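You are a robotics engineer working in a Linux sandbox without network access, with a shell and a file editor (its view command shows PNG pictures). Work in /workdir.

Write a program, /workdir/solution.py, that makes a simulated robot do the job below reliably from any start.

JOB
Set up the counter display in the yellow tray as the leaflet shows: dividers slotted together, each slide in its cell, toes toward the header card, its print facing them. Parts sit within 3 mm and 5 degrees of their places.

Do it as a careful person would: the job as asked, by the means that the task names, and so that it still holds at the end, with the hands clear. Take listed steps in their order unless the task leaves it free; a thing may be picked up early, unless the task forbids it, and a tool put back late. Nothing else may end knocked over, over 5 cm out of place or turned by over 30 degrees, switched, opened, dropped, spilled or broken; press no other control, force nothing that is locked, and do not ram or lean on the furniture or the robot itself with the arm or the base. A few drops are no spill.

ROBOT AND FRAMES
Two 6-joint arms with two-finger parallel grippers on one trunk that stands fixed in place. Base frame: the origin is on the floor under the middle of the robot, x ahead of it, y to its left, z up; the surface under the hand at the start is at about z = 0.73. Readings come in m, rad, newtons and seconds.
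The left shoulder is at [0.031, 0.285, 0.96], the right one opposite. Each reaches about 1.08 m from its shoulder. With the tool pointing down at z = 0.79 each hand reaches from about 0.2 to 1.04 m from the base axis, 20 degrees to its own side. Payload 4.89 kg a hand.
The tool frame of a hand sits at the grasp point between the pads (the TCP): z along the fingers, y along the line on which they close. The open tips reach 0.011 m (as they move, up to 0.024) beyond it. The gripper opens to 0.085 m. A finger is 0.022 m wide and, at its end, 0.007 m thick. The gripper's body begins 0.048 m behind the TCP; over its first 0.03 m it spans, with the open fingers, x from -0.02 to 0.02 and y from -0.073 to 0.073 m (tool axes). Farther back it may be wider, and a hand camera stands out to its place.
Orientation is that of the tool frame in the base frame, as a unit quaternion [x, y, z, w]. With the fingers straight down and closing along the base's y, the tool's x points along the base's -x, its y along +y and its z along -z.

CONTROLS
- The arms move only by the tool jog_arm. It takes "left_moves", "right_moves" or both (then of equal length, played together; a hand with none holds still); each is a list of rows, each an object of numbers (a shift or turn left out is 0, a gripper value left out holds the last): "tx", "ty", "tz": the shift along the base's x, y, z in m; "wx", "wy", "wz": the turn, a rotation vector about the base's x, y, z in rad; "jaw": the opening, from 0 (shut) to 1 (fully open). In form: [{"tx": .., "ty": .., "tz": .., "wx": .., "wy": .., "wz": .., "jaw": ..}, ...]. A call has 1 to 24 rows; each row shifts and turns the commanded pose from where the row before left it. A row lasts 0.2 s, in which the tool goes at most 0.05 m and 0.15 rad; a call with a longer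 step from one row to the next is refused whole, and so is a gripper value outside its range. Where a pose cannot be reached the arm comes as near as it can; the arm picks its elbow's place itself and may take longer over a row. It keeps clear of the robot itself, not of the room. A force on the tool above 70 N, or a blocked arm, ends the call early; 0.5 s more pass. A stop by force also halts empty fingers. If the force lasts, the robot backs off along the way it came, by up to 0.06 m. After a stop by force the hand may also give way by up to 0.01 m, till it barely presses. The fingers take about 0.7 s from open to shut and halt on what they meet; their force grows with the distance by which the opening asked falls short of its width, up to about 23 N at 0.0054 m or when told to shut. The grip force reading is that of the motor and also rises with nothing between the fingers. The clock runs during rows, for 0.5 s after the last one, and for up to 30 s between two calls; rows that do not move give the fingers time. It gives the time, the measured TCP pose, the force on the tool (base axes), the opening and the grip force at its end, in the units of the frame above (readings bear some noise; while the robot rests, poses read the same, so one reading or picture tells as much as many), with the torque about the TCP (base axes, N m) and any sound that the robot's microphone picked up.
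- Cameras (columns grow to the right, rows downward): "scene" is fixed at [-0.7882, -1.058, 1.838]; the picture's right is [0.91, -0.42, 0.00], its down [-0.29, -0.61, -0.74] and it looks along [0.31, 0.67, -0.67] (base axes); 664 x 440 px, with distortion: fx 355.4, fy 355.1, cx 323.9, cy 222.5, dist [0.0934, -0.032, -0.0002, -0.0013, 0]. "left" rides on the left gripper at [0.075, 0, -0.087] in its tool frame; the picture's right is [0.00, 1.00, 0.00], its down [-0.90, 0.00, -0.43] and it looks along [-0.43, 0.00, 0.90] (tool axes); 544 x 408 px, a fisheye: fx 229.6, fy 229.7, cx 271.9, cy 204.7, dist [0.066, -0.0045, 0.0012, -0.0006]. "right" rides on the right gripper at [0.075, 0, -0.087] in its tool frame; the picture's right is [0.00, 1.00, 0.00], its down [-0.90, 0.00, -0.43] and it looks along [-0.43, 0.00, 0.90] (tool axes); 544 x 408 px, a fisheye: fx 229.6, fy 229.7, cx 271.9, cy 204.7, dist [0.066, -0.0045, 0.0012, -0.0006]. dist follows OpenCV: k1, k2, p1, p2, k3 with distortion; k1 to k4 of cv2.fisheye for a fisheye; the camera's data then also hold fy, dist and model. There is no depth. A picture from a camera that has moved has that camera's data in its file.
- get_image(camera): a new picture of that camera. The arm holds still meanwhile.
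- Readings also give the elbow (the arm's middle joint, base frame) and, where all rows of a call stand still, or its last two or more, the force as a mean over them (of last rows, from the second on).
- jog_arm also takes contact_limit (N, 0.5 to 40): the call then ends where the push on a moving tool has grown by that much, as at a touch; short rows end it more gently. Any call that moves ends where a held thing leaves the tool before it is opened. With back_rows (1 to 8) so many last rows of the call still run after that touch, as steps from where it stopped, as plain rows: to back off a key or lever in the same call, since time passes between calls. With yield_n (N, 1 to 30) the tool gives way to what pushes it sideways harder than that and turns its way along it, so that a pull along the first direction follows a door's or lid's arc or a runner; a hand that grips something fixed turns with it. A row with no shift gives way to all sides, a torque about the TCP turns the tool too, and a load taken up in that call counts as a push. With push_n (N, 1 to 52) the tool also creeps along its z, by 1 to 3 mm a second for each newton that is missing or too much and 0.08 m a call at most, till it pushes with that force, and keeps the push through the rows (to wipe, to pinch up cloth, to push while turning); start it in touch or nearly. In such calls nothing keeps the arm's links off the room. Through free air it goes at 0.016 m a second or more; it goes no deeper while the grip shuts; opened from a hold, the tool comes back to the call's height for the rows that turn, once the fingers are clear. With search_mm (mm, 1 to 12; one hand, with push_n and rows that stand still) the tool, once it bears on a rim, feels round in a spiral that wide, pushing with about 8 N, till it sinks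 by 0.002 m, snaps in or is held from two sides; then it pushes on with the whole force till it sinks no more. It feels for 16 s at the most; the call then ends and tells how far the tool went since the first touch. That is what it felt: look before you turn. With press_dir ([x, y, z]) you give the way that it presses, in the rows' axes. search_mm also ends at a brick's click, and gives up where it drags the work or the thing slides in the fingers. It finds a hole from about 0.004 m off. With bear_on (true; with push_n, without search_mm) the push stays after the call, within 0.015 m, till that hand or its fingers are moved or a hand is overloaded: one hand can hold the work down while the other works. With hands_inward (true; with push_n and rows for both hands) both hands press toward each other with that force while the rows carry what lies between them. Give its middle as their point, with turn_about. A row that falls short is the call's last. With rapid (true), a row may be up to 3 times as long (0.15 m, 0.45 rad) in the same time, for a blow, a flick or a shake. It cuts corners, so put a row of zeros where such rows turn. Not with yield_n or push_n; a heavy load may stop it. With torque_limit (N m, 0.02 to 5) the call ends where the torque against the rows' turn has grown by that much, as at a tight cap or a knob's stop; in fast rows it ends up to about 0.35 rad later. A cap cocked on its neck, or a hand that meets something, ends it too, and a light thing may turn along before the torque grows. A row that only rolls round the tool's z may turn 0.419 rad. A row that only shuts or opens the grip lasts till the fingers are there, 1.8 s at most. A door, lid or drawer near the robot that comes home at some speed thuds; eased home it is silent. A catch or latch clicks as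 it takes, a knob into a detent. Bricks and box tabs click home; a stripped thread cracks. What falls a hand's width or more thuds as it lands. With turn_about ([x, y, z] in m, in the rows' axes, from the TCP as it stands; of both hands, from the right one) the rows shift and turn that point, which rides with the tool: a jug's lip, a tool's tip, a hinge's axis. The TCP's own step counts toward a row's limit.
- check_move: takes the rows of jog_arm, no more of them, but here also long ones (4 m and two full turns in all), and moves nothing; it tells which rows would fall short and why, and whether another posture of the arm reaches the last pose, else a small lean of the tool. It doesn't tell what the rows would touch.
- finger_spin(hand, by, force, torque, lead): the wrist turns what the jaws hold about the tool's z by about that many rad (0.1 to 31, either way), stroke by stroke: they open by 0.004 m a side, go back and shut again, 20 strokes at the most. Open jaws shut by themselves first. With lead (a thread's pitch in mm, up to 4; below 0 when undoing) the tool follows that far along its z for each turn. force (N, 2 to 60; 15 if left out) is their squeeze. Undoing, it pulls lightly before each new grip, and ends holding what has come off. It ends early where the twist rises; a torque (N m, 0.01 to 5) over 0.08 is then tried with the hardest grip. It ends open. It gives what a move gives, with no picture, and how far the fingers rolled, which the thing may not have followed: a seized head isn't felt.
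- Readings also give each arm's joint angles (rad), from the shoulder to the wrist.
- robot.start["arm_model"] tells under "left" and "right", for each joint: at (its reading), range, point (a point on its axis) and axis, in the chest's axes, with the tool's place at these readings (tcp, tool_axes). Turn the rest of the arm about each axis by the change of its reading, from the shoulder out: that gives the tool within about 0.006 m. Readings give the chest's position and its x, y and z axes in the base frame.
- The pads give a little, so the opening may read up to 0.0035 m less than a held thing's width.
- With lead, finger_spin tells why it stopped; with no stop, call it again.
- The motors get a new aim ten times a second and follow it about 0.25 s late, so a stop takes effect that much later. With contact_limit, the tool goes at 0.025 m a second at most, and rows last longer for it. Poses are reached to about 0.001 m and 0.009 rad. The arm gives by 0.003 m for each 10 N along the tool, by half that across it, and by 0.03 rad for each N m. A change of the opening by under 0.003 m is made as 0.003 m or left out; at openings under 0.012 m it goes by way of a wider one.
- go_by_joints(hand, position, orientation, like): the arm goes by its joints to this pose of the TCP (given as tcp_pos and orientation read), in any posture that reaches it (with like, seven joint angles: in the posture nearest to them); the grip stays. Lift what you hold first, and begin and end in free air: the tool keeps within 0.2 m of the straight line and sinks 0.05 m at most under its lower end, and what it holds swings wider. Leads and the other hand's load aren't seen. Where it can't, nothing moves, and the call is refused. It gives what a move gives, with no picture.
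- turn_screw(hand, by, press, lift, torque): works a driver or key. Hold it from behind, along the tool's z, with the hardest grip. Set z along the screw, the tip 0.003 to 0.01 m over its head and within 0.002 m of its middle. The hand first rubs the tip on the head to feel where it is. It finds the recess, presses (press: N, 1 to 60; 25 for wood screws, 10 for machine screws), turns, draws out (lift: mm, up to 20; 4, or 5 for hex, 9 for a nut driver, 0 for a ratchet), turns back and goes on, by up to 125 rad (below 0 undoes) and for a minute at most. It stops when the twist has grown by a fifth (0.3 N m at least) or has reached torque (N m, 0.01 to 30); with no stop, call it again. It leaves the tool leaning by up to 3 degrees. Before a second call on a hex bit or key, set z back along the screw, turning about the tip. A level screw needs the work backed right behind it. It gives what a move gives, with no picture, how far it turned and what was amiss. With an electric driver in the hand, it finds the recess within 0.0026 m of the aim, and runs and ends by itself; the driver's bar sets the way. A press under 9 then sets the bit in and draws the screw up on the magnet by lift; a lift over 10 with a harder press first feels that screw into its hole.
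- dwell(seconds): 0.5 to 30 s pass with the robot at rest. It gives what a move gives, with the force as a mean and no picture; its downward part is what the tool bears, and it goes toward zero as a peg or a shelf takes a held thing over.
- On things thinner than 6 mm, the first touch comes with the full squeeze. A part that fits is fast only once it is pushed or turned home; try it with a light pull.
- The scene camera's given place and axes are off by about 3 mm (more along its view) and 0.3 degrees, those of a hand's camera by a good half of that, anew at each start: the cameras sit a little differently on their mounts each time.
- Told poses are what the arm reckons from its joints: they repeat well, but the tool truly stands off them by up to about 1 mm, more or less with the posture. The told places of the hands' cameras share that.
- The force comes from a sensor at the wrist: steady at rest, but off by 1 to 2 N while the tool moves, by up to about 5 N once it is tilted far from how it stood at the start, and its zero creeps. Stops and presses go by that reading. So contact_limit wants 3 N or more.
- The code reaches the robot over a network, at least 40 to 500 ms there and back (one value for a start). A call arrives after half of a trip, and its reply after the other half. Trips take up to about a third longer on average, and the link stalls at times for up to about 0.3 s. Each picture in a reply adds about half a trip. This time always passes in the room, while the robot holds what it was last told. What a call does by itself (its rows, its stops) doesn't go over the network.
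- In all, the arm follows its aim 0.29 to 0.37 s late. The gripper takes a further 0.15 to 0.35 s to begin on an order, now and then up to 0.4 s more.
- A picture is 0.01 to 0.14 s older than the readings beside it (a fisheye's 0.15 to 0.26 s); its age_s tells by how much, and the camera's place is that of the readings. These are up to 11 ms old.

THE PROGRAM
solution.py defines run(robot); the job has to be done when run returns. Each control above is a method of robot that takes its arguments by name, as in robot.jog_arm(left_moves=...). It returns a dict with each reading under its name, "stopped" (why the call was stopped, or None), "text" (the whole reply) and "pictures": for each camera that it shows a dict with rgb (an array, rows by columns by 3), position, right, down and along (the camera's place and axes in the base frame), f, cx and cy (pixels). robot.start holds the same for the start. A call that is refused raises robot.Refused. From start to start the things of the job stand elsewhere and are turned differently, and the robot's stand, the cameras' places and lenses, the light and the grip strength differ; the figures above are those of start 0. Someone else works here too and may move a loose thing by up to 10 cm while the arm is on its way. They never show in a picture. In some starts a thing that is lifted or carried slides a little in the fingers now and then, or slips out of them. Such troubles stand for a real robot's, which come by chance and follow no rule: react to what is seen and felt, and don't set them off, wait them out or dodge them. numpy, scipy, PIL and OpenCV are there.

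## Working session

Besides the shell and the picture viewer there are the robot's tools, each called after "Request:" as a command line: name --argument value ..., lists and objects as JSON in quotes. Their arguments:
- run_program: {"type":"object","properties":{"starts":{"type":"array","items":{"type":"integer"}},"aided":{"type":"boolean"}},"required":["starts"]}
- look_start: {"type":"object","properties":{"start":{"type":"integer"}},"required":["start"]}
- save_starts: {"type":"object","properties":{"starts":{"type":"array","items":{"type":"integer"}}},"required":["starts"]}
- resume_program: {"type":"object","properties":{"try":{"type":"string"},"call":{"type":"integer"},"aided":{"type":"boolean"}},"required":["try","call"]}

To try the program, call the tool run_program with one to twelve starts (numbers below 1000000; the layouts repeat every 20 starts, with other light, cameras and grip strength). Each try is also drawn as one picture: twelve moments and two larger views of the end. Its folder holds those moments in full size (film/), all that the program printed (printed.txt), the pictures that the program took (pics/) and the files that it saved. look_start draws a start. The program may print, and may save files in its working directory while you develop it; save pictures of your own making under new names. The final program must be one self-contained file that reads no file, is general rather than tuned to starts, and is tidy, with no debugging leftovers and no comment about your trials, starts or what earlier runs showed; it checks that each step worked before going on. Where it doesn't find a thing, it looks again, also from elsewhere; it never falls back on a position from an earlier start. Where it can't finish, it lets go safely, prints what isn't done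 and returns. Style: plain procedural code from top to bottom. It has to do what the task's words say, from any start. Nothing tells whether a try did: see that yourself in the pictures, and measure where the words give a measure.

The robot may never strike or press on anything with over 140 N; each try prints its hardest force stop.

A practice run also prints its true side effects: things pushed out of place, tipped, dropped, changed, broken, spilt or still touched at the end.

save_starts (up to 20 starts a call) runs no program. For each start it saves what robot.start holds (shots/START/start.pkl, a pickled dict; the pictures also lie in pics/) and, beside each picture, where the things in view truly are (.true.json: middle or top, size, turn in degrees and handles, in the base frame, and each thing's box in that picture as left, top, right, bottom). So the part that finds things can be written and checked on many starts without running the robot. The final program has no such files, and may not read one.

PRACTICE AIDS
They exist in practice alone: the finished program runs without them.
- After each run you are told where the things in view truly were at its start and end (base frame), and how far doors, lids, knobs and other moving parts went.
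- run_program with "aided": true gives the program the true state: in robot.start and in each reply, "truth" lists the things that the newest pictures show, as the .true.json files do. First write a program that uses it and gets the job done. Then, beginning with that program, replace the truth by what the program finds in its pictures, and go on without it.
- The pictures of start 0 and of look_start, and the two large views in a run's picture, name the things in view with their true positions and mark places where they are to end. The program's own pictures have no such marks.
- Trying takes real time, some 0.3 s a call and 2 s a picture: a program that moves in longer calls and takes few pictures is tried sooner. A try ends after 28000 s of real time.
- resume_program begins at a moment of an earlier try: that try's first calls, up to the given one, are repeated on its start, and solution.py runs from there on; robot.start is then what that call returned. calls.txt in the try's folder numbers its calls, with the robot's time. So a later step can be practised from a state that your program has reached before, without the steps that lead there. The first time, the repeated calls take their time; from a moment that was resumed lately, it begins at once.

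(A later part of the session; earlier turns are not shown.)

```bash
cd /workdir && cat src/e_arms.py src/f_tray.py
```

```text
# ---------------------------------------------------------------- moving and looking
# The work's state w holds the robot, its newest readings and what has been found.

def note(w, reply):
    for hand in SIDE:
        w.at[hand] = pose(reply[hand + "_tcp_pos"])
        w.at[hand][:3, :3] = Rotation.from_quat(reply[hand + "_orientation"]).as_matrix()
        w.width[hand] = reply[hand + "_grip_width"]
        if w.holds[hand] and hand == w.hand:
            w.spot = w.at[hand] @ inverse(w.grip)
        w.holds[hand] = w.width[hand] > 0.001 and reply[hand + "_finger_force"] > 2


def jog(w, hand, steps, opening=None, **options):
    """Plays steps (shift and rotation vector) and lets the arm settle. Tells why it stopped early, if it did."""
    rows = [dict(zip(("tx", "ty", "tz", "wx", "wy", "wz"), map(float, step))) for step in steps]
    rows += [{"tz": 0.0} for _ in range(2)]
    if opening is not None:
        rows[0]["jaw"] = float(opening / JAW_SPAN)
    for first in range(0, len(rows), 24):
        reply = w.robot.jog_arm(**{hand + "_moves": rows[first:first + 24]}, **options)
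        note(w, reply)
        if reply["stopped"]:
            return reply["stopped"]
    return None


def heading(frame):
    """The yaw of a tool pose."""
    return np.degrees(np.arctan2(-frame[0, 1], frame[1, 1]))


def between(start, end, part):
    """A tool pose part of the way to another; the yaw never passes the wrist's dead end at 180 degrees."""
    spin = heading(end) - heading(start) if min(tilt_of(start), tilt_of(end)) > 110 else 0
    rest = Rotation.from_matrix((pose(yaw=-spin) @ end @ inverse(start))[:3, :3]).as_rotvec()
    frame = pose(yaw=spin * part) @ step_pose(np.r_[0, 0, 0, rest * part]) @ start
    frame[:3, 3] = start[:3, 3] + part * (end[:3, 3] - start[:3, 3])
    return frame


def steps_to(start, end, pace):
    """Even steps between two tool poses."""
    turn = np.radians(2 * gap(start, between(start, end, 0.5))[1])
    count = int(max(gap(start, end)[0] / pace, turn / min(0.13, pace * 5))) + 1
    frames = [between(start, end, part) for part in np.linspace(0, 1, count + 1)]
    return [np.r_[after[:3, 3] - before[:3, 3], Rotation.from_matrix((after @ inverse(before))[:3, :3]).as_rotvec()]
            for before, after in zip(frames, frames[1:])]


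def move(w, hand, *targets, pace=0.04, opening=None, **options):
    """Moves the tool through these poses; it is a trouble if it does not get there."""
    route = [w.at[hand], *targets]
    steps = [step for start, end in zip(route, route[1:]) for step in steps_to(start, end, pace)]
    stopped = jog(w, hand, steps, opening, **options)
    distance, angle = gap(w.at[hand], targets[-1])
    if stopped or distance > 0.005 or angle > 2:
        raise Trouble(f"the {hand} hand did not get to its place ({stopped or 'out of reach'})")


def feel(w, hand, target, force=4, pace=0.004):
    """Moves the tool gently toward a pose until it touches. Gives the distance that is left."""
    jog(w, hand, steps_to(w.at[hand], target, pace), contact_limit=force)
    return gap(w.at[hand], target)[0]


def set_jaws(w, hand, opening):
    jog(w, hand, [np.zeros(6)], opening)


def grasp(w, hand, opening, widths):
    """Shuts the fingers to this opening, and checks that they hold something within these widths."""
    before = w.width[hand]
    for _ in range(2):
        stopped = jog(w, hand, [np.zeros(6)], opening)
        if not stopped and w.holds[hand] and widths[0] < w.width[hand] < widths[1]:
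            return
    set_jaws(w, hand, before)
    raise Trouble(f"the {hand} fingers did not get hold")


def let_go(w, hand, opening, lift=0.04):
    set_jaws(w, hand, opening)
    move(w, hand, shifted(w.at[hand], lift * Z), pace=0.02)


def slack(hand, target):
    """How much farther the arm could stretch than it must for this tool pose."""
    wrist = target[:3, 3] - 0.242 * target[:3, 2] - (0.06, 0.42 * SIDE[hand], 0.96)
    azimuth = np.arctan2(wrist[1], wrist[0]) + SIDE[hand] * np.arcsin(0.127 / max(np.hypot(*wrist[:2]), 0.2))
    ahead = np.array([np.cos(azimuth), np.sin(azimuth), 0])
    link = np.cross(target[:3, 2], np.cross(Z, ahead))
    joint = wrist - 0.1 * link / np.linalg.norm(link)
    return 0.817 - np.hypot(joint @ ahead, joint[2])


def within_reach(hand, target):
    """The pose itself, or one nearer to the arm if it is too far away."""
    toward = np.array([0.06 - target[0, 3], 0.42 * SIDE[hand] - target[1, 3], 0])
    while slack(hand, target) < SPARE:
        target = shifted(target, 0.005 * toward / np.linalg.norm(toward))
    return target


def raised(frame, height):
    return shifted(frame, max(0, height - frame[2, 3]) * Z)


def travel(w, hand, target, height=TABLE + 0.19, **options):
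    """Goes up to this height, across, and down to the target."""
    start, end = raised(w.at[hand], height), raised(target, height)
    parts = np.linspace(0, 1, 2 + int(abs(heading(end) - heading(start)) / 30))
    clear = [raised(w.at[hand], min(height, w.at[hand][2, 3] + 0.06))]
    move(w, hand, *clear, *[within_reach(hand, between(start, end, part)) for part in parts], target, **options)


def park(w, hand):
    place = tool((0.45, 0.45 * SIDE[hand], TABLE + 0.27))
    if gap(w.at[hand], place)[0] > 0.01:
        travel(w, hand, place)


def camera_at(at, yaw=0.0, lean=0.0):
    """The tool pose that puts the hand's camera at this point."""
    return tool(at, yaw, lean) @ pose(-CAMERA)


def look(w, hand):
    return make_view(w.robot.get_image(camera=hand)["pictures"][hand], w.mount[hand])


def look_from(w, hand, target, height=TABLE + 0.19):
    travel(w, hand, within_reach(hand, target), height, opening=None if w.holds[hand] else JAW_SPAN)
    return look(w, hand)


def facing(frame):
    """The frame, turned half round if need be so that its x points away from the robot."""
    return frame if frame[0, 0] >= 0 else frame @ pose(yaw=180)


def camera_over(frame, at, yaw=0.0, lean=0.0):
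    """As camera_at, but relative to a thing's frame as the robot faces it."""
    return facing(frame) @ camera_at(at, yaw, lean)


# ---------------------------------------------------------------- finding and shifting the tray

def find_tray(w, hand):
    for x, y in ((0.6, 0.05), (0.7, 0.12), (0.55, -0.05)):
        tray = search_tray(look_from(w, hand, camera_at((x, y, TABLE + 0.4))))
        if tray is not None:
            w.tray = tray
            return
    raise Trouble("the tray was not found")


def see_tray(w, view):
    tray, share = fit_tray(view, w.tray)
    if share < 0.33:
        raise Trouble("the tray is not where it was")
    w.tray = tray


def calibrate(w, hand):
    """Finds how this hand's camera sits on its mount."""
    park(w, OTHER[hand])
    if w.tray is None:
        find_tray(w, hand)
    places = (((-0.03, 0, 0.30), 0, -10), ((0, -0.03, 0.29), 90, -10),
              ((-0.22, 0, 0.22), 0, 25), ((0, 0.03, 0.29), -90, -10))
    views = [look_from(w, hand, camera_over(w.tray, *place)) for place in places]
    mount, tray, share = fit_mount(views, w.tray)
    if share < 0.65:
        raise Trouble("the pictures of the tray do not agree")
    w.mount[hand], w.tray = mount, tray


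def shove_tray(w, distance):
    """Slides the tray away from the robot, or toward it, with two fingertips on its near wall."""
    inside = TRAY_X - WALL - (LINER if w.tray[0, 0] > 0 else 2 * LINER)
    touch = tool((0.011 - inside, 0, 0.031)) if distance < 0 else tool((-TRAY_X - 0.0147, 0, 0.031), lean=25)
    start = shifted(touch, -0.012 * np.sign(distance) * X)
    see_tray(w, look_from(w, "left", facing(w.tray) @ shifted(start, 0.13 * Z)))
    front = facing(w.tray)
    move(w, "left", front @ shifted(start, 0.035 * Z), pace=0.02)
    if feel(w, "left", front @ start) > 0.004:
        raise Trouble("the fingers met something beside the tray's wall")
    feel(w, "left", front @ shifted(touch, distance * X), 12, 0.003)
    w.tray = shifted(w.tray, front[:3, 0] * (front[:3, 0] @ (w.at["left"] - front @ touch)[:3, 3]))
    w.shoved += distance
    clear = shifted(w.at["left"], front[:3, 0] * -0.008 * np.sign(distance))
    move(w, "left", clear, shifted(clear, 0.04 * Z), pace=0.01)
    see_tray(w, look_from(w, "left", camera_over(w.tray, (-0.03, 0, 0.32), 0, -10)))


def all_in_reach(tray):
    header = tray @ HEADER_PLACE
    cells = [tray @ cell_of(colour, foot) for colour in HUES for foot in SIDE]
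    return header_grip([header]) is not None and slide_grip(cells) is not None


def draw_tray_near(w):
    """Draws the tray toward the robot if an arm would not reach all its places."""
    for _ in range(3):
        toward = -facing(w.tray)[:3, 0]
        pulls = [pull for pull in np.arange(0, 0.13, 0.003)
                 if all_in_reach(shifted(w.tray, (pull - 0.006) * toward))]
        if not pulls:
            break
        if pulls[0] == 0:
            return
        park(w, "right")
        shove_tray(w, -pulls[0] - 0.006)
    raise Trouble("the tray is out of reach")


def put_tray_back(w):
    if w.shoved < -0.02:
        park(w, "right")
        shove_tray(w, -w.shoved)
```

```bash
cd /workdir && cat src/g_cards.py
```

```text
# ---------------------------------------------------------------- taking the cards

def find_stand(w):
    park(w, "right")
    for x, y, yaw in ((0.03, 0.2, 90), (-0.1, 0.3, 0), (0.1, 0.25, 90), (0.05, 0.35, 90), (-0.1, 0.42, 0)):
        view = look_from(w, "left", camera_over(w.tray, (x, y, 0.33), yaw, -5))
        stand = search_stand(view, w.slots)
        if stand is not None:
            w.stand = stand
            return view
    raise Trouble("the card stand was not found")


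def see_stand(w, view):
    stand, share = fit_pose([view], w.stand, stand_model(w.slots), flat(0.004, 1.5))
    if share < 0.55:
        raise Trouble("the card stand is not where it was")
    w.stand = stand


def header_grip(places):
    """The most upright grip on the header card with which the left arm reaches these places well, or None."""
    grips = [tool((-along, 0, HEADER_HIGH - 0.003), lean=lean)
             for along, lean in ((0, 0), (0, 15), (0, 30), (0.04, 30))]
    spare = [min(slack("left", shifted(place @ grip, 0.06 * Z)) for place in places) for grip in grips]
    return grips[np.argmax(np.minimum(spare, 2 * SPARE))] if max(spare) > SPARE else None


def top_grip(kind, place):
    """The tool's pose in a card's frame for setting it into this place."""
    if kind != "header":
        return tool((0 if kind == "cross" else -0.022, 0, DIVIDER_HIGH + 0.005))
    grip = header_grip([place])
    if grip is None:
        raise Trouble("the header card's slot is out of reach")
    return grip


def take_from_stand(w, kind, place):
    view = find_stand(w)
    forward = inverse(w.stand) @ facing(w.stand)
    slot, grip, opening = HEADER_SLOT, top_grip(kind, place), 0.016
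    if kind == "header":
        grip, opening = header_grip([w.stand @ in_stand(slot) @ forward, place @ forward]), 0.035
        if grip is None:
            raise Trouble("the header card is out of reach")
    elif kind == "cross":
        slot = max(w.slots, key=lambda slot: notch_depth(view, w.stand @ in_stand(slot)))
    else:
        slot = w.slots[0]
    if slot == STAND_SLOTS[-1]:
        grip = tool((0.008 - LENGTH[kind] / 2, 0, DIVIDER_HIGH + 0.008), lean=28)

    def target(lift):
        return shifted(w.stand @ in_stand(slot) @ forward @ grip, lift * Z)

    travel(w, "left", within_reach("left", raised(target(0.05), TABLE + 0.19)), opening=opening)
    see_stand(w, look(w, "left"))
    move(w, "left", target(0.04), pace=0.025)
    see_stand(w, look(w, "left"))
    move(w, "left", target(0.03), pace=0.01)
    if feel(w, "left", target(0)) > 0.004:
        raise Trouble("the fingers met something above the card")
    grasp(w, "left", 0, (0, 2 * CARD))
    w.card, w.hand, w.grip = kind, "left", forward @ grip
    w.slots = [other for other in w.slots if other != slot]
    lift_card(w)


def lift_card(w):
    """Raises the card until it is clear of the tray, and of the header card if that stands in its way."""
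    corners = [(side * LENGTH[w.card] / 2, 0, z) for side in (1, -1) for z in (0, HIGH[w.card])]
    lowest = placed(w.at["left"] @ inverse(w.grip), corners)[:, 2].min()
    clear = TABLE + (0.16 if w.card != "header" and w.stand[0, 0] < 0 else 0.068)
    move(w, "left", shifted(w.at["left"], max(0.05, clear - lowest) * Z), pace=0.012)


def held(w, card):
    """The tool pose that brings the held card to this pose."""
    if not w.holds[w.hand]:
        raise Trouble("the card slipped out of the fingers")
    return card @ w.grip


def watch_from(w, spot, yaw):
    """Brings the right camera to where it sees a card over this spot, looking along this yaw of the tray."""
    post = pose((*spot[:2], TABLE), yaw_of(facing(w.tray)) + yaw) @ camera_at((-0.28, 0, 0.22), lean=38)
    travel(w, "right", post, opening=JAW_SPAN)


def see_card(w):
    """Finds how the card lies in the left fingers. Gives the tray's pose in the same picture."""
    view = look(w, "right")
    tray, share = fit_tray(view, w.tray)
    if share < 0.3:
        raise Trouble("the tray is not where it was")
    fingers, model = tray @ inverse(w.tray) @ w.at["left"], card_model(w.card)

    def fitted(slip, pivot):
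        def card_at(values):
            return fingers @ pose(values[:3] + slip * X, pitch=values[3] + pivot) @ inverse(w.grip)

        card = card_at(fit(lambda values: [(view, card_at(values), model)], [0.005, 0.0003, 0.005, 4], (8, 4, 2, 2)))
        return card, agreement(view, card, model)

    card, share = fitted(0, 0)
    if share < 0.75:
        card, share = best_of(fitted(slip, pivot) for slip in (-0.012, 0, 0.012) for pivot in range(-24, 25, 6))
    if share < 0.55:
        raise Trouble("the card was not seen in the fingers")
    w.grip = inverse(right_way_up([view], w.card, card)) @ fingers
    return tray


# ---------------------------------------------------------------- picking up a fallen card

def other_cards(w):
    """The kinds and poses of the cards that stand in the tray or in the stand."""
    cards = [(kind, w.tray @ place) for kind, place in w.cards]
    cards += [("long", w.stand @ in_stand(slot)) for slot in w.slots]
    return cards + [("header", w.stand @ in_stand(HEADER_SLOT))] * (w.card != "header")


def find_fallen_card(w):
    near = pose((*w.spot[:2, 3], TABLE), yaw_of(w.spot))
    yaw = (yaw_of(near) + 135) % 180 - 45
    others = [card for _, card in other_cards(w)]
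    for posts in (((-0.2, 0.24, 15), (-0.08, 0.3, -5), (0.04, 0.3, -20)),
                  ((-0.14, 0.22, 10), (-0.02, 0.26, -15), (0.12, 0.3, -35))):
        views = [look_from(w, "left", pose(near[:3, 3], yaw) @ camera_at((x, 0, z), lean=lean)) for x, z, lean in posts]
        card = search_card(views, w.card, near, others)
        if card is not None:
            return card
    raise Trouble("the fallen card was not found")


def obstacles(w):
    """Boxes round all that stands near a fallen card; each is a frame, half its length and width, and its top."""
    boxes = [(w.tray, (2, 2, 0)), (w.tray, (TRAY_X, TRAY_Y, 0.047 if w.done else FLOOR)),
             (w.stand, (0.11, STAND_Y, STAND_BASE))]
    for side in (1, -1):
        boxes += [(w.tray @ pose(side * 0.148 * X), (0.0055, TRAY_Y, BACK_RIM if side > 0 else RIM)),
                  (w.tray @ pose(side * 0.136 * Y), (TRAY_X, 0.0035, RIM)),
                  (w.stand @ pose(side * 0.095 * X), (0.01, STAND_Y, STAND_RAIL))]
    return boxes + [(card, (LENGTH[kind] / 2, HIGH[kind] / 12, HIGH[kind])) for kind, card in other_cards(w)]


def crowding(boxes, target, opening):
    """How far a hand comes within 4 mm of these boxes, on its way to this pose and there."""
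    half = opening / 2
    profile = [(0.011, half, 0.021), (0.011, half + 0.007, 0.021), (0.011, half + 0.014, 0.009),
               (0.011, half + 0.014, -0.016), (0.014, half + 0.031, -0.024), (0.02, 0.066, -0.07), (0.04, 0.066, -0.1)]
    profile = np.concatenate([np.linspace(a, b, 6) for a, b in zip(profile, profile[1:])])
    points = np.concatenate([profile * (x, y, 1) for x in (-1, 0, 1) for y in (-1, 1)]
                            + [CAMERA + 0.022 * np.array(list(product((-1, 0, 1), repeat=3)))])
    points = placed(target, np.concatenate([points, points - 0.02 * Z, points - 0.04 * Z]))
    total = 0
    for frame, size in boxes:
        x, y, z = placed(inverse(frame), points).T
        total += max(0, 0.004 - (np.stack([np.abs(x), np.abs(y), z], -1) - size).max(axis=1).min())
    return total


def card_grips(kind):
    """Ways to take a card, by its faces or across its edges. Each is the tool's pose in the card's frame
    before and after the fingers have turned the card square to them, the opening, and how much it is disliked."""
    end = LENGTH[kind] / 2 - 0.018
    spots = [*product((-0.1, -0.033, 0.033, 0.1), (-28, 0, 28)), (-end, 28), (-end, 0), (end, 0), (end, -28)]
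    for (along, lean), yaw, side in product(spots, (0, 180), (1, -1)):
        middle = pose((along, 0, HIGH[kind] / 2))
        hand = pose(pitch=-lean) @ tool((0, 0, 0), yaw)
        dislike = 100 * abs(along) + abs(lean) / 4
        rim = middle @ pose(roll=90 - 90 * side) @ pose((HIGH[kind] / 2 - 0.01) * Z)
        for askew in range(-45, 46, 15):
            before, after = (rim @ pose(roll=roll) @ hand @ pose(-0.014 * Z) for roll in (askew, 0))
            yield before, after, 0.018 + abs(askew) * 0.0003, dislike + abs(askew) + 10 * (side < 0)
        if kind != "header":
            pinch = middle @ pose(roll=90 * side) @ hand @ pose(-0.021 * Z)
            yield pinch, pinch, DIVIDER_HIGH + 0.011, dislike + 20


def take_fallen_card(w, card):
    """Takes a card, however it lies, with the best grip that has not failed on it yet."""
    boxes, choices = obstacles(w), []
    for before, after, opening, dislike in card_grips(w.card):
        target = card @ before
        if (tilt_of(target) > 118 and abs(heading(target)) < 140 and slack("left", shifted(target, 0.1 * Z)) > SPARE
                and not any(np.all(np.less(gap(target, missed), (0.015, 10))) for missed in w.missed)):
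            cost = dislike + (180 - tilt_of(target)) / 2 + 8000 * crowding(boxes, target, opening)
            choices.append((cost, target, after, opening))
    if not choices:
        raise Trouble("the card lies so that it cannot be taken")
    _, target, grip, opening = min(choices, key=lambda choice: choice[0])
    across_edges = opening > DIVIDER_HIGH
    w.hand, w.grip, w.spot = "left", grip, card
    w.missed.append(target)
    ready = target @ pose(-0.035 * Z)
    travel(w, "left", within_reach("left", raised(ready, TABLE + 0.19)), opening=opening)
    move(w, "left", ready, pace=0.005, contact_limit=4)
    if feel(w, "left", target @ pose(0.004 * across_edges * Z), 3, 0.002) > 0.006:
        raise Trouble("the fingers met something beside the card")
    grasp(w, "left", 0, (DIVIDER_HIGH - 0.005, DIVIDER_HIGH + 0.003) if across_edges else (0, opening - 0.004))
    lift_card(w)
    w.missed = []


def presenting(w, middle, yaw):
    """The left tool's pose, from above and with this heading, that holds the card level with its middle here."""
    grip = pose(-HIGH[w.card] / 2 * Z) @ w.grip
    level = pose(roll=-np.degrees(np.arctan2(grip[1, 2], -grip[2, 2]))) @ grip
    return pose(middle, yaw - heading(level)) @ level


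def pass_to_right(w):
    """The right hand takes the card by its near end, with the fingers along it."""
    half, middle = LENGTH[w.card] / 2, pose(HIGH[w.card] / 2 * Z)
    over_tray = w.tray[:3, 3] + (0.068 + HIGH[w.card] / 2) * Z
    move(w, "left", shifted(w.at["left"], (over_tray - (w.spot @ middle)[:3, 3]) * (1, 1, 0)), pace=0.03)
    move(w, "left", presenting(w, over_tray, yaw_of(facing(w.tray))), pace=0.02)
    watch_from(w, over_tray, 100)
    see_card(w)
    park(w, "right")
    centre, yaw = placed(PASSING, half * X), yaw_of(PASSING)
    turn = 0 if presenting(w, (0, 0, 0), 0)[0, 3] > -0.04 else -180
    route = [presenting(w, centre, swing) for swing in np.linspace(0, yaw + turn, 5)]
    move(w, "left", *route, PASSING @ pose(roll=20) @ inverse(PASSING) @ route[-1], pace=0.03)
    card = w.spot @ middle
    end = card @ pose(yaw=0 if card[:3, 0] @ PASSING[:3, 0] > 0 else 180) @ tool((0.002 - half, 0, 0), lean=90)
    move(w, "right", PASSING @ tool(-0.06 * X, lean=90), end @ pose(-0.06 * Z), opening=0.03)
    if not w.holds["left"] or feel(w, "right", end) > 0.004:
        raise Trouble("the right fingers missed the card's end")
    grasp(w, "right", 0, (0, 2 * CARD))
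    w.hand, w.grip = "right", inverse(w.spot) @ w.at["right"]
    set_jaws(w, "left", w.width["left"] + 0.026)
    move(w, "left", w.at["left"] @ pose(-0.07 * Z), pace=0.02)


def pass_to_left(w, place):
    """The right hand rolls the card upright, and the left one takes it by its upper edge."""
    backward = w.grip[0, 3] > 0
    card = PASSING @ pose((LENGTH[w.card] / 2, 0, -HIGH[w.card] / 2), 180 * backward)
    move(w, "right", held(w, card), pace=0.02)
    grip = pose(yaw=180 * (backward and w.card != "header")) @ top_grip(w.card, place)
    travel(w, "left", shifted(w.spot @ grip, 0.05 * Z), max(w.at["left"][2, 3], TABLE + 0.4), opening=0.03)
    if not w.holds["right"] or feel(w, "left", w.spot @ grip) > 0.004:
        raise Trouble("the left fingers missed the card")
    grasp(w, "left", 0, (0, 2 * CARD))
    w.hand, w.grip = "left", grip
    set_jaws(w, "right", 0.03)
    move(w, "right", w.at["right"] @ pose(-0.07 * Z), pace=0.02)
    park(w, "right")


# ---------------------------------------------------------------- setting the cards

def holding(w, place):
    return held(w, w.tray @ place)


def move_card(w, *places, **options):
    move(w, "left", *[holding(w, place) for place in places], **options)


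def line_up(w, place):
    """Brings the held card to a place, and corrects it until both its ends are true."""
    ends = np.outer((0.14, -0.14), X)
    for _ in range(4):
        move_card(w, place, pace=0.005, contact_limit=5)
        if np.abs(placed(w.at["left"] @ inverse(w.grip), ends) - placed(w.tray @ place, ends))[:, :2].max() < 0.0005:
            break


def ease_down(w, depth, way):
    """Lowers the held card by this depth. Where it catches, it is worked to and fro along this way."""
    start = w.at["left"]
    for aside in (0, 0, 0.0015, -0.0015, 0.003, -0.003):
        if aside:
            move(w, "left", shifted(w.at["left"], 0.001 * Z + way * (aside - way @ (w.at["left"] - start)[:3, 3])))
        if feel(w, "left", shifted(w.at["left"], (start[2, 3] - depth - w.at["left"][2, 3]) * Z), 4, 0.002) < 0.002:
            return
        if not w.holds["left"]:
            break
    raise Trouble("the card did not enter its slot")


def lower_cross(w, place):
    """Enters the slot at the lower end of the tilted card, then swings the other end into its own."""
    def end_at(along, lift, pitch):
        half = LENGTH["cross"] / 2
        return place @ pose((half + along, 0, lift), pitch=pitch) @ pose(-half * X)

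    line_up(w, end_at(-0.0015, 0.042, 4))
    ease_down(w, 0.018, w.tray[:3, 0])
    move_card(w, end_at(0.0005, 0.024, 4), end_at(0.0015, 0.024, 0), pace=0.002)
    ease_down(w, 0.013, w.tray[:3, 0])


def lower_long(w, place):
    """Enters the slots with the card a little toward the back, where there is room, then slides it to the front."""
    line_up(w, shifted(place, (0.0015, 0, 0.042)))
    ease_down(w, 0.021, w.tray[:3, 1])
    move(w, "left", shifted(w.at["left"], -0.003 * w.tray[:3, 0]), pace=0.0005)
    ease_down(w, 0.01, w.tray[:3, 0])


def lower_header(w, place):
    """Lays the card's foot against the high back wall, which guides it into the slot."""
    line_up(w, shifted(place, (-0.006, 0, 0.042)))
    move(w, "left", shifted(w.at["left"], 0.0085 * w.tray[:3, 0]), pace=0.002)
    ease_down(w, 0.016, w.tray[:3, 1])
    if feel(w, "left", holding(w, shifted(place, (0.0005, 0, 0.002))), 5) > 0.004:
        raise Trouble("the header card stuck on its way down")


def as_held(w, place):
    """The place, turned half round for a divider if that suits the left hand; None if the grip is unfit for it."""
    places = [place] if w.card == "header" else [place, place @ pose(yaw=180)]
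    place = min(places, key=lambda way: abs(wrapped(heading(holding(w, way)) + 45)))
    target = holding(w, shifted(place, 0.058 * Z))
    return place if w.hand == "left" and tilt_of(target) > 140 and slack("left", target) > 0 else None


def insert_card(w, place):
    """Sets the held card into its place while the right camera watches, and checks that it is home."""
    above = shifted(place, (-0.007, 0, 0.058) if w.card == "header" else (0, 0, 0.052))
    move(w, "left", shifted(w.at["left"], (w.tray - w.spot)[:3, 3] * (1, 1, 0)), pace=0.03)
    move_card(w, pose((0, 0, FLOOR + 0.064), yaw_of(place)), shifted(above, 0.006 * Z), pace=0.03)
    see_tray(w, look(w, "left"))
    spot = (w.tray @ place)[:3, 3]
    if w.card == "long":
        watch_from(w, spot, 100)
    else:
        near_side = spot[0] < w.tray[0, 3] - 0.1
        watch_from(w, spot, 125 if near_side else np.degrees(np.arccos(min(1, (spot[0] - 0.29) / 0.28))))
    tray = see_card(w)
    if as_held(w, place) is None:
        raise Trouble("the card is held askew")
    move_card(w, above, pace=0.01)
    {"cross": lower_cross, "long": lower_long, "header": lower_header}[w.card](w, place)
    let_go(w, "left", 0.03 if w.card == "header" else 0.014, 0.05)
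    view = look(w, "right")
    if not seated(view, w.card, (tray if w.card == "header" else fit_tray(view, tray)[0]) @ place):
        raise Trouble("the card is not seated")


def lies_at(kind, card, place):
    """Whether a card's pose is its place; a divider may be turned half round."""
    ends = [(side * LENGTH[kind] / 2, 0, HIGH[kind] / 2) for side in (1, -1)]
    ways = (0,) if kind == "header" else (0, 180)
    off = min(np.abs(placed(card @ pose(yaw=way), ends) - placed(place, ends)).max() for way in ways)
    return off < (0.0035 if kind == "header" else 0.0025) and card[2, 2] > 0.99


def set_card(w, kind, place):
    if w.card is None:
        take_from_stand(w, kind, w.tray @ place)
    elif not w.holds[w.hand]:
        card = find_fallen_card(w)
        if not lies_at(kind, card, w.tray @ place):
            take_fallen_card(w, card)
    if w.holds[w.hand]:
        if as_held(w, place) is None:
            if w.hand == "left":
                pass_to_right(w)
            pass_to_left(w, w.tray @ place)
        if as_held(w, place) is None:
            raise Trouble("the card's place is out of reach")
        insert_card(w, as_held(w, place))
    w.cards.append((kind, place))
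    w.card = None
    park(w, "right")
```

```bash
cd /workdir && cat src/h_slides.py src/i_run.py; cat dev/hooks.py dev/drops.py dev/lg.sh
```

```text
# ---------------------------------------------------------------- setting the slides

def cell_of(colour, foot):
    row, column = {"blue": (1, 1), "pink": (1, -1), "orange": (-1, 1), "green": (-1, -1)}[colour]
    return pose((CROSS_X + row * CELL_X / 2, (column + SIDE[foot] / 2) * CELL_Y, FLOOR))


def strap_grip(yaw, lean):
    """The tool's pose in a slide's frame for a grip on the strap, fore and aft, with the tips above the sole."""
    high = 0.019 + 0.011 * abs(np.sin(np.radians(lean))) + 0.014 * np.cos(np.radians(lean))
    return tool((STRAP, 0, high), yaw, lean) @ pose(-0.008 * Z)


def can_reach(hand, target):
    """Whether a hand can work at this pose and above it, with its body and its camera higher than the tray."""
    return (abs(heading(target)) < 135 and tilt_of(target) > 133 and placed(target, CAMERA)[2] > TABLE + 0.085
            and all(slack(hand, shifted(target, lift * Z)) > SPARE for lift in (0, CARRY)))


def slide_grip(places):
    """A grip with which the right arm reaches a slide at all these places, or None."""
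    side = -90 if places[-1][0, 0] > 0 else 90
    for yaw, lean in ((side, -25), (side, -12), (side, 0), (-side, 0), (-side, 15), (side, 15)):
        if all(can_reach("right", place @ strap_grip(yaw, lean)) for place in places):
            return strap_grip(yaw, lean)
    return None


def nearly_at(hand, place, grip):
    """The pose closest to its place, rolled if need be, to which a hand can bring a slide; or None."""
    for roll in sorted(range(-35, 36, 5), key=abs):
        slide = place @ pose((0, 0, 0.016 + 0.02 * abs(np.sin(np.radians(roll)))), roll=roll) @ pose(-0.016 * Z)
        if can_reach(hand, slide @ grip):
            return slide
    return None


def look_down_on(w, slide, grip):
    """A picture from straight above a slide, with the hand turned as for this grip."""
    return look_from(w, "right", camera_at(slide[:3, 3] + 0.19 * Z, heading(slide @ grip), -25), TABLE + 0.1)


def find_slide(w, colour):
    """A slide of this colour that has not been set yet."""
    done = [w.tray @ cell_of(*slide) for slide in w.done]
    for x, y, yaw in ((0.02, -0.54, -90), (0.05, -0.2, 90), (-0.05, -0.7, -90), (0.0, -0.3, -90), (0.0, 0.1, -90)):
        view = look_from(w, "right", camera_over(w.tray, (x - w.shoved, y, 0.31), yaw, -15))
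        for slide in search_slides(view, colour):
            if all(gap(slide, cell)[0] > 0.03 for cell in done):
                return slide
    raise Trouble(f"no {colour} slide was found")


def read_slide(w, colour, slide, grip):
    """The exact pose of a slide, and its foot."""
    view = look_down_on(w, slide, grip)
    slide, share = fit_slide(view, slide, colour)
    if share < 0.7:
        raise Trouble(f"the {colour} slide is not where it was")
    scores = word_scores(view, slide)
    foot = max(scores, key=scores.get)
    if scores[foot] < max(0.4, scores[OTHER[foot]] + 0.08):
        raise Trouble(f"the word on the {colour} slide could not be read")
    if (colour, foot) in w.done:
        raise Trouble(f"both {colour} slides read as {foot} ones")
    return slide, foot


def draw_slide_near(w, slide):
    """Takes a slide that is out of reach by the sides of its heel, and draws it toward the arm."""
    grip = tool((-0.04, 0, 0.01), 0 if slide[0, 0] > 0 else 180, 35) @ pose(-0.021 * Z)
    travel(w, "right", shifted(slide @ grip, 0.05 * Z), opening=0.054)
    if feel(w, "right", slide @ grip) > 0.005:
        raise Trouble("the fingers met something beside the slide")
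    set_jaws(w, "right", 0.033)
    feel(w, "right", shifted(w.at["right"], -0.045 * facing(slide)[:3, 0]), 10)
    let_go(w, "right", 0.054)


def take_slide(w, hand, slide, grip):
    w.hand, w.grip, w.spot = hand, grip, slide
    move(w, hand, shifted(slide @ grip, 0.032 * Z), pace=0.02, opening=SLIDE_OPEN)
    if feel(w, hand, slide @ grip) > 0.009:
        raise Trouble("the fingers met something above the slide")
    grasp(w, hand, SLIDE_SHUT, (SLIDE_SHUT, STRAP_LONG))


def take_from_table(w, colour):
    cells = [w.tray @ cell_of(colour, foot) for foot in SIDE]
    for _ in range(4):
        slide = find_slide(w, colour)
        grip = slide_grip([slide, *cells])
        if grip is not None:
            slide, foot = read_slide(w, colour, slide, grip)
            w.slide = colour, foot
            return take_slide(w, "right", slide, grip)
        draw_slide_near(w, slide)
    raise Trouble(f"the {colour} slide is out of reach")


def find_stray(w, colour):
    """The pose of a slide that has left the fingers, from pictures all round the place; or None."""
    others = [w.tray @ cell_of(*slide) for slide in w.done if slide[0] == colour]
    for yaws, out in (((-100, 0, 100), 0.1), ((120, 40, -60), 0.13)):
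        posts = [pose((*w.spot[:2, 3], TABLE), yaw) @ camera_at((-out, 0, 0.25), lean=10) for yaw in yaws]
        slide = search_stray([look_from(w, "right", post) for post in posts], colour, w.spot[:3, 3], others)
        if slide is not None:
            return slide
    return None


def take_stray(w, slide):
    """Takes a slide, however it lies, with the hand and the grip that bring it best into its cell."""
    choices = []
    for hand, yaw, lean in product(SIDE, (-90, 90), range(-95, 96, 5)):
        grip = strap_grip(yaw, lean)
        laid = nearly_at(hand, w.tray @ cell_of(*w.slide), grip)
        if laid is not None and can_reach(hand, slide @ grip):
            cost = (180 - tilt_of(slide @ grip)) ** 2 + 0.5 * lean ** 2 + 3 * tilt_of(laid) ** 2
            choices.append((cost + 400 * (hand == "left"), hand, yaw, lean))
    if not choices:
        raise Trouble("the slide lies so that it cannot be taken")
    _, hand, yaw, lean = min(choices)
    park(w, OTHER[hand])
    travel(w, hand, shifted(slide @ strap_grip(yaw, lean), 0.04 * Z), opening=SLIDE_OPEN)
    take_slide(w, hand, slide, strap_grip(yaw, lean))


def see_slide(w):
    """Finds how the slide lies in the fingers."""
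    view = look(w, w.hand)
    see_tray(w, view)
    model = slide_model(w.slide[0], (w.width[w.hand] + 0.003) / STRAP_LONG)
    for spread in ([0.0001, 0.003, 0.0005, 1, 0.3, 0.5], [0.001, 0.008, 0.005, 12, 2, 4]):
        slide, share = fit_pose([view], w.at[w.hand] @ inverse(w.grip), model, spread, (8, 5, 3, 2))
        if share > 0.6:
            break
    if share > 0.45:
        w.grip = inverse(slide) @ w.at[w.hand]


def laying(w, lift):
    """The tool pose that holds the slide so high above its place."""
    if not w.holds[w.hand]:
        raise Trouble("the slide slipped out of the fingers")
    slide = nearly_at(w.hand, w.tray @ cell_of(*w.slide), w.grip)
    if slide is None:
        raise Trouble("the slide's cell is out of reach")
    return shifted(slide @ w.grip, lift * Z)


def carry_slide(w):
    above = laying(w, CARRY)
    travel(w, w.hand, above, max(above[2, 3], w.at[w.hand][2, 3] + 0.05), pace=0.03)
    see_slide(w)
    move(w, w.hand, laying(w, 0.042), pace=0.01)


def lay_slide(w):
    """Corrects the held slide just above its cell's floor, and lets go of it."""
    def upright(at):
        slide = at @ inverse(w.grip)
        return pose(slide[:3, 3], yaw_of(slide))

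    if feel(w, w.hand, laying(w, 0.003), 3) > 0.008:
        raise Trouble("the slide did not enter its cell")
    see_slide(w)
    for _ in range(3):
        target = upright(laying(w, 0.001)) @ inverse(upright(w.at[w.hand])) @ w.at[w.hand]
        feel(w, w.hand, target, 3, 0.002)
        if np.linalg.norm((target - w.at[w.hand])[:2, 3]) < 0.0007:
            break
    let_go(w, w.hand, SLIDE_OPEN - 0.004)


def settle_slide(w):
    """Measures the slide in its cell, and shifts it until it lies true."""
    park(w, "left")
    colour, cell = w.slide[0], cell_of(*w.slide)
    for tries_left in (2, 1, 0):
        grip = slide_grip([w.tray @ cell])
        if grip is None:
            raise Trouble("the tray is out of reach")
        view = look_down_on(w, w.tray @ cell, grip)
        see_tray(w, view)
        slide, share = fit_slide(view, w.tray @ cell, colour)
        distance, angle = gap(slide, w.tray @ cell)
        if share < 0.7 or distance > 0.012:
            raise Trouble(f"the {colour} slide is not lying in its cell")
        if distance < (0.0018 if tries_left else 0.0025) and angle < (3 if tries_left else 4):
            w.done.append(w.slide)
            w.slide = None
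            return
        if tries_left:
            take_slide(w, "right", slide, grip)
            lay_slide(w)
    raise Trouble(f"the {colour} slide does not stay in its place")


def set_slide(w, colour):
    park(w, "left")
    stray = find_stray(w, colour) if w.slide else None
    if stray is None or (tilt_of(stray) < 10 and stray[2, 3] < TABLE + 0.008 and gap(stray, w.tray)[0] > TRAY_X):
        take_from_table(w, colour)
    elif np.any(np.greater(gap(stray, w.tray @ cell_of(*w.slide)), (0.01, 10))):
        take_stray(w, stray)
    if w.holds[w.hand]:
        carry_slide(w)
        lay_slide(w)
    settle_slide(w)


def check_slides(w):
    """Looks at all slides together, and closely at any that seems to have been shifted."""
    if w.slide:
        set_slide(w, w.slide[0])
    view = look_from(w, "right", camera_over(w.tray, (0, -0.06, 0.27), -90, -25))
    see_tray(w, view)
    places = {slide: w.tray @ cell_of(*slide) for slide in w.done}
    for slide, place in places.items():
        seen, share = fit_slide(view, place, slide[0], (4, 2, 2))
        if share < 0.4 or np.any(np.greater(gap(seen, place), (0.002, 3))):
            w.done.remove(slide)
            w.slide, w.spot = slide, place
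            settle_slide(w)


# ---------------------------------------------------------------- the job

def check_display(w):
    """Looks at the whole display once more."""
    park(w, "right")
    view = look_from(w, "left", camera_over(w.tray, (0, 0, 0.33), 0, -20))
    see_tray(w, view)
    for colour, foot in w.done:
        slide, share = fit_slide(view, w.tray @ cell_of(colour, foot), colour, (3, 2, 2))
        if share < 0.4 or gap(slide, w.tray @ cell_of(colour, foot))[0] > 0.004:
            raise Trouble(f"the {colour} {foot} slide is not seen in its place")


def set_down(w, hand):
    """Lowers what a hand holds until it rests on something, and lets go."""
    feel(w, hand, shifted(w.at[hand], (TABLE + 0.025 - w.at[hand][2, 3]) * Z), 3)
    let_go(w, hand, w.width[hand] + 0.026)


def start_afresh(w):
    """Draws both hands back and finds the tray again."""
    if w.slide and w.holds[w.hand]:
        set_down(w, w.hand)
    if w.card and w.holds["right"]:
        w.hand, w.grip = "right", inverse(w.spot) @ w.at["right"]
        return let_go(w, "left", JAW_SPAN, 0.06)
    for hand in ("right", "left"):
        park(w, hand)
    hand = "right" if w.holds["left"] else "left"
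    find_tray(w, hand)
    park(w, hand)


def persist(w, step, *arguments):
    for tries_left in reversed(range(TRIES)):
        try:
            if tries_left < TRIES - 1:
                start_afresh(w)
            return step(w, *arguments)
        except (Trouble, w.robot.Refused) as trouble:
            if not tries_left:
                raise
            print(f"Trying again: {trouble}.")


def clear_hands(w):
    """Leaves anything that is still held on the tray, and draws the hands back."""
    for hand in sorted(("right", "left"), key=w.holds.get):
        try:
            if w.holds[hand]:
                travel(w, hand, shifted(w.at[hand], w.tray[:3, 3] + 0.22 * Z - w.at[hand][:3, 3]))
                set_down(w, hand)
            park(w, hand)
        except (Trouble, w.robot.Refused) as trouble:
            print(f"The {hand} hand is not clear: {trouble}.")


def run(robot):
    w = SimpleNamespace(
        robot=robot, at={}, width={}, holds=dict.fromkeys(SIDE, False),     # the newest readings
        mount={hand: np.zeros(6) for hand in SIDE},                         # errors of the cameras' mounts
        tray=None, shoved=0.0, stand=None, slots=list(STAND_SLOTS),         # slots that still hold a divider
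        card=None, slide=None,                                              # the thing in work
        hand="right", grip=np.eye(4), spot=None,                            # how it is held, and where it was last
        missed=[], cards=[], done=[])                                       # failed grips; the cards and slides set
    note(w, robot.start)
    steps = [(f"calibrating the {hand} camera", calibrate, hand) for hand in ("right", "left")]
    steps += [("bringing the tray within reach", draw_tray_near),
              ("the cross divider", set_card, "cross", pose((CROSS_X, 0, FLOOR), 90))]
    steps += [("a long divider", set_card, "long", pose((CROSS_X, y, FLOOR))) for y in (-CELL_Y, 0, CELL_Y)]
    steps += [("keeping the tray within reach", draw_tray_near)]
    steps += [(f"a slide ({colour})", set_slide, colour) for colour in HUES for _ in SIDE]
    steps += [("checking the slides", check_slides), ("the header card", set_card, "header", HEADER_PLACE),
              ("putting the tray back", put_tray_back), ("the last check", check_display)]
    for number, (_, *step) in enumerate(steps):
        try:
            persist(w, *step)
        except (Trouble, robot.Refused) as trouble:
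            print(f"Stopped: {trouble}. Not done: {', '.join(name for name, *_ in steps[number:])}.")
            break
    clear_hands(w)


# ======== development hooks (never part of the final program)
import pickle as _pk, sys as _sys, time as _time
np.set_printoptions(precision=4, suppress=True, linewidth=200)
_S = {"n": 0, "t": 0, "truth": [], "calls": 0, "w": None, "log": None, "known": []}
def _log(text):
    _S["log"].write('%3d %4.0f %s\n' % (_S["calls"], _S["t"], text)); _S["log"].flush()
_print = print
def print(*a):
    _log('PRINT ' + ' '.join(map(str, a))); _print(_S["calls"], *a)
def _ps(f):
    e = Rotation.from_matrix(f[:3, :3]).as_euler('ZYX', degrees=True)
    return '[%.1f %.1f %.1f] y%.1f p%.1f r%.1f' % (*(f[:3, 3] * 1000), *e)
def _pt(f):
    return '[%.1f %.1f %.1f] h%.1f' % (*(f[:3, 3] * 1000), heading(f))
def _who(k=2):
    f = _sys._getframe(k); names = []
    while f is not None and f.f_code.co_name not in ('run', 'persist', 'work'):
        if not f.f_code.co_name.startswith(('_', '<')) and f.f_code.co_name not in ('move', 'move_card', 'look_from', 'fit_slide'): names.append(f.f_code.co_name)
        f = f.f_back
    return names
class _Robot:
    def __init__(s, r): s.r = r; s.start = r.start; s.Refused = r.Refused
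    def __getattr__(s, name):
        def call(**kw):
            _S["calls"] += 1
            out = getattr(s.r, name)(**kw)
            _S["t"] = out.get("time", _S["t"]); _S["truth"] = out.get("truth", _S["truth"])
            if name == 'jog_arm':
                _S["last"] = out
                for line in out["text"].split('\n'):
                    if any(k in line.lower() for k in ('sound', 'heard', 'thud', 'click')): _log('SOUND ' + line[:200])
            return out
        return call
def _wrap(name, show):
    inner = globals()[name]
    def _outer(*a, **k):
        out = inner(*a, **k); text = show(out, *a, **k)
        if text: _log('%s: %s' % ('<'.join(_who()[:2]), text))
        return out
    globals()[name] = _outer
def _jog(out, w, hand, steps, opening=None, **k):
    _S["w"] = w; L = _S["last"]
    return '%s %s F%s w%.1f g%.1f %s' % (hand[0], _pt(w.at[hand]), L[hand + '_contact_force'], w.width[hand] * 1000, L[hand + '_finger_force'], ('STOP ' + out[:110]) if out else '')
def _look(out, w, hand):
    _pk.dump({"mount": w.mount[hand], "tray": w.tray, "at": dict(w.at)}, open('v%03d.pkl' % _S["calls"], 'wb')); _S["n"] += 1
    new = [t for t in _S["truth"] if not any(t['name'] == k['name'] and np.linalg.norm(np.subtract(t['centre'], k['centre'])) < 0.0025 and abs(wrapped(t['yaw'] - k['yaw'])) < 2 for k in _S["known"])]
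    _S["known"] += new
    return 'LOOK %s ' % hand + ' '.join('%s%s y%g t%g' % (t['name'][:7], t['centre'], t['yaw'], t['tilt']) for t in new)
def _fit(out, views, frame, model, spread, reaches=None):
    who = _who(3)
    if any(n.startswith('search') or n == 'fit_tray' for n in who): return None
    return 'fit %s sh%.2f' % (_ps(out[0]), out[1]) + (' intray %s' % _ps(inverse(_S["tray"]) @ out[0]) if "tray" in _S and 'see_stand' not in who else '')
def _tray(out, *a, **k):
    if any(n.startswith('search') for n in _who(3)): return None
    _S["tray"] = out[0]
    return 'tray %s sh%.2f' % (_ps(out[0]), out[1])
_wrap('jog', _jog); _wrap('look', _look); _wrap('fit_pose', _fit); _wrap('fit_tray', _tray)
_wrap('fit_mount', lambda out, *a: 'mount %s tray %s sh%.2f' % (out[0] * 1000, _ps(out[1]), out[2]))
for _n in ('search_tray', 'search_stand'): _wrap(_n, lambda out, *a: 'found ' + (_ps(out) if out is not None else 'None'))
_wrap('search_slides', lambda out, v, c: c + ' ' + ' | '.join(map(_ps, out)))
_wrap('word_scores', lambda out, *a: 'WORD L%.2f R%.2f' % (out['left'], out['right']))
_wrap('seated', lambda out, *a: 'SEATED %s' % out)
_move = move
def move(w, hand, *t, **k):
    try: return _move(w, hand, *t, **k)
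    except Trouble:
        _log('MOVE FAILED %s %s wanted %s slack %.3f %s' % (hand, _pt(w.at[hand]), _pt(t[-1]), slack(hand, t[-1]), _S["last"]["text"][:260].replace('\n', ' '))); raise
_persist = persist
_S["step"] = -1
def persist(w, step, *a):
    _S["step"] += 1
    if "_RESUME" in globals():
        n, f = _RESUME
        if _S["step"] < n: return
        if _S["step"] == n:
            vars(w).update(_pk.load(open(f, 'rb'))); note(w, w.robot.start)
            if "_patch" in globals(): _patch(w)
    _pk.dump({k: v for k, v in vars(w).items() if k != 'robot'}, open('w%03d.pkl' % _S["calls"], 'wb'))
    _log('=== %d %s %s' % (_S["step"], step.__name__, a))
    return _persist(w, step, *a)
_run = run
def run(robot):
    t = _time.time(); _S["log"] = open('log.txt', 'w')
    try: (globals().get('_resume') or _run)(_Robot(robot))
    finally: print('END real %.0f s, sim %.0f s, calls %d, looks %d' % (_time.time() - t, _S["t"], _S["calls"], _S["n"]))
_wrap('search_stray', lambda out, *a: 'STRAY ' + (_ps(out) if out is not None else 'None'))
_wrap('search_card', lambda out, v, k, *a: 'CARD ' + (_ps(out @ pose(HIGH[k] / 2 * Z)) if out is not None else 'None'))
_wrap('see_card', lambda out, w: 'GRIP %s intray %s' % (_ps(w.grip), _ps(inverse(w.tray) @ w.at["left"] @ inverse(w.grip))))
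_wrap('right_way_up', lambda out, views, k, c: 'WAYUP kept %s %.3f %.3f' % (out is c, *[np.mean([upside_evidence(v, k, x) for v in views]) for x in (c, c @ pose(HIGH[k] * Z, roll=180))]))

# deliberate card drops, to exercise the recovery
_D = {"rng": None, "left": 0, "phase": 0, "seen": 0}
_SKIP = globals().get("_SKIP", ("set_slide", "check_slides", "check_display"))
_jog2 = jog
def jog(w, hand, steps, opening=None, **k):
    who = _who(1)
    if _D["left"] and w.card and hand == "left" and w.holds["left"] and opening is None and who[1:2] in (["lift_card"], ["insert_card"]):
        _D["seen"] += 1
        if _D["seen"] > _D["phase"]:
            n = int(len(steps) * _D["rng"].uniform(0.5 if who[1] == "lift_card" else 0.0, 1)); _D["left"] -= 1
            _D["seen"] = 0; _D["phase"] = _D["rng"].choice([1, 1, 2])
            rows = [dict(zip(("tx", "ty", "tz", "wx", "wy", "wz"), map(float, s))) for s in list(steps[:n + 4]) + [np.zeros(6)] * 3][:24]
            rows[min(n, len(rows) - 3)]["jaw"] = (w.width["left"] + 0.012) / JAW_SPAN
            note(w, w.robot.jog_arm(left_moves=rows)); _log('DROP in %s row %d of %d at %s' % (who[1], n, len(steps), _pt(w.at["left"])))
            note(w, w.robot.jog_arm(left_moves=[{"tz": 0.0}] * 2))
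            return "dropped on purpose"
    return _jog2(w, hand, steps, opening, **k)
_persist2 = persist
def persist(w, step, *a):
    if step.__name__ in _SKIP: _S["step"] += 1; return
    if step.__name__ == "set_card":
        _D["rng"] = np.random.default_rng(int(abs(w.robot.start["left_tcp_pos"][0]) * 1e4) + _S["step"] + 1000 * globals().get("_SEED", 0))
        _D.update(left=globals().get("_N", 1), seen=0, phase=_D["rng"].choice([0, 1, 1, 1, 1, 2, 2, 3]))
    return _persist2(w, step, *a)
#!/bin/bash
# lg.sh run from to : compact log
awk -v a=$2 -v b=$3 '$1>=a && $1<=b' /workdir/runs/$1*/log.txt | grep -v "search_card\|<park\|find_tray<\|travel<find_\|MOVE FAILED" | sed 's/stopped in row/row/; s/(left hand): //; s/the force on the tool changed.*/force/; s/; the commanded.*//; s/<[a-z_]*:/:/; s/ r-\?0.0\b//g; s/ p-\?0.0\b//g' | cut -c1-${4:-190}
```

```bash
cd /workdir && dev/lg.sh 017 255 300 220
```

```text
255  748 take_from_stand: LOOK left 
255  748 see_stand: fit [864.6 281.2 730.0] y-15.7 sh0.97
256  750 jog: l [740.7 355.9 810.4] h-15.8 F[-0.9, 0.7, -0.5] w15.6 g0.0 
257  753 jog: l [740.2 355.7 779.8] h-15.8 F[-1.4, 1.5, -0.1] w15.6 g0.1 
258  755 jog: l [740.3 355.7 779.9] h-15.9 F[-0.9, 0.9, -0.6] w2.9 g24.4 
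259  758 jog: l [739.5 355.6 841.9] h-15.8 F[-0.4, 1.1, -1.0] w2.9 g24.7 
260  761 jog: l [605.2 23.9 842.4] h-15.8 F[0.3, 1.1, -0.2] w2.9 g24.6 
261  764 jog: l [600.2 57.2 833.8] h-2.4 F[-0.7, 1.0, -0.2] w2.9 g24.2 
262  764 insert_card: LOOK left one-slo[0.739, 0.051, 0.81] y-2 t1
262  764 see_tray: tray [737.0 -14.8 730.0] y-2.6 sh0.94
263  769 jog: r [759.8 -113.6 928.3] h97.1 F[-0.4, 0.4, 0.4] w85.2 g0.0 
264  769 see_card: LOOK right 
264  769 see_card: tray [736.8 -16.0 730.0] y-2.4 sh0.50
264  769 see_card: WAYUP kept True 0.434 0.026
264  769 insert_card: GRIP [-138.7 0.2 42.2] y180.0 p27.5 r180.0 intray [-0.6 66.2 63.0] y0.1 p-0.6 r-0.1
265  772 DROP in insert_card row 0 of 1 at [599.1 58.4 828.5] h-2.5
266  773 PRINT Trying again: the left hand did not get to its place (dropped on purpose).
267  778 jog: r [449.8 -449.6 1000.5] h0.1 F[0.5, 0.5, 0.4] w85.2 g0.0 
268  782 jog: l [449.7 449.8 1000.1] h-0.2 F[-0.3, 0.5, 0.6] w14.8 g0.0 
269  787 jog: l [675.1 50.3 1042.8] h0.3 F[0.1, 0.9, 0.9] w85.2 g0.1 
271  792 jog: l [449.6 450.0 1000.3] h-0.1 F[0.2, 0.8, 0.4] w85.2 g0.1 
272  797 jog: l [733.1 -52.7 904.0] h87.7 F[-0.1, 0.4, 0.2] w85.2 g0.1 
273  797 find_fallen_card: LOOK left 
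274  800 jog: l [737.3 40.0 937.6] h87.2 F[0.3, 0.9, 0.4] w85.2 g0.0 
275  800 find_fallen_card: LOOK left 
276  803 jog: l [740.7 132.5 922.5] h87.7 F[0.4, 0.5, 0.7] w85.2 g0.1 
277  803 find_fallen_card: LOOK left 
277  803 find_fallen_card: CARD [733.6 49.8 752.2] y-2.6 p-0.1 r-8.0
278  812 jog: l [701.2 58.9 918.4] h-2.5 F[0.1, 0.8, 0.8] w17.9 g0.0 
280  818 jog: l [701.5 58.7 808.4] h-2.5 F[0.1, 0.9, 0.9] w17.9 g0.1 
281  823 jog: l [701.4 55.3 772.9] h-2.5 F[0.2, 1.0, 0.3] w17.9 g0.0 
282  825 jog: l [701.3 55.5 773.7] h-2.5 F[0.6, 1.9, 2.3] w4.0 g24.7 
283  828 jog: l [701.2 55.4 835.5] h-2.5 F[0.4, 1.2, -1.3] w3.2 g24.5 
284  830 jog: l [703.6 -9.3 834.7] h-2.5 F[-0.1, 0.6, -1.4] w3.2 g24.3 
285  832 jog: l [704.6 53.6 830.3] h-2.6 F[-0.4, 0.3, -0.5] w3.2 g24.1 
286  832 insert_card: LOOK left display[0.74, -0.015, 0.808] y-93 t4 three-s[0.738, -0.015, 0.803] y-93 t4 one-slo[0.741, 0.052, 0.808] y-3 t1 one-slo[0.738, -0.015, 0.803] y-3 t4 one-slo[0.735, -0.082, 0.799] y-2 t4
286  832 see_tray: tray [732.7 -10.9 730.0] y-2.1 sh0.21
286  832 PRINT Trying again: the tray is not where it was.
287  837 jog: l [450.2 449.3 1000.4] h-0.2 F[0.1, 0.3, -1.7] w3.2 g24.3 
288  842 jog: r [675.2 49.8 1042.0] h0.1 F[0.0, 0.3, 0.9] w85.2 g0.0 
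290  845 jog: r [734.8 89.4 1043.3] h0.1 F[-0.4, 0.0, 0.6] w85.2 g0.1 
292  849 jog: r [625.6 -49.8 1042.8] h-0.3 F[0.4, 0.6, 0.2] w85.2 g0.1 
293  849 PRINT Trying again: the tray was not found.
294  853 jog: r [449.0 -449.9 999.6] h0.2 F[-0.1, 0.6, 0.4] w85.2 g0.0 
295  858 jog: r [674.6 49.6 1043.1] h-0.3 F[-0.1, -0.1, 0.9] w85.2 g0.1 
297  861 jog: r [735.3 89.8 1043.2] h0.1 F[-0.2, 0.5, 0.7] w85.2 g0.1 
299  865 jog: r [624.0 -50.0 1043.3] h0.1 F[0.3, 0.3, 0.7] w85.2 g0.1 
300  865 PRINT Trying again: the tray was not found.
```

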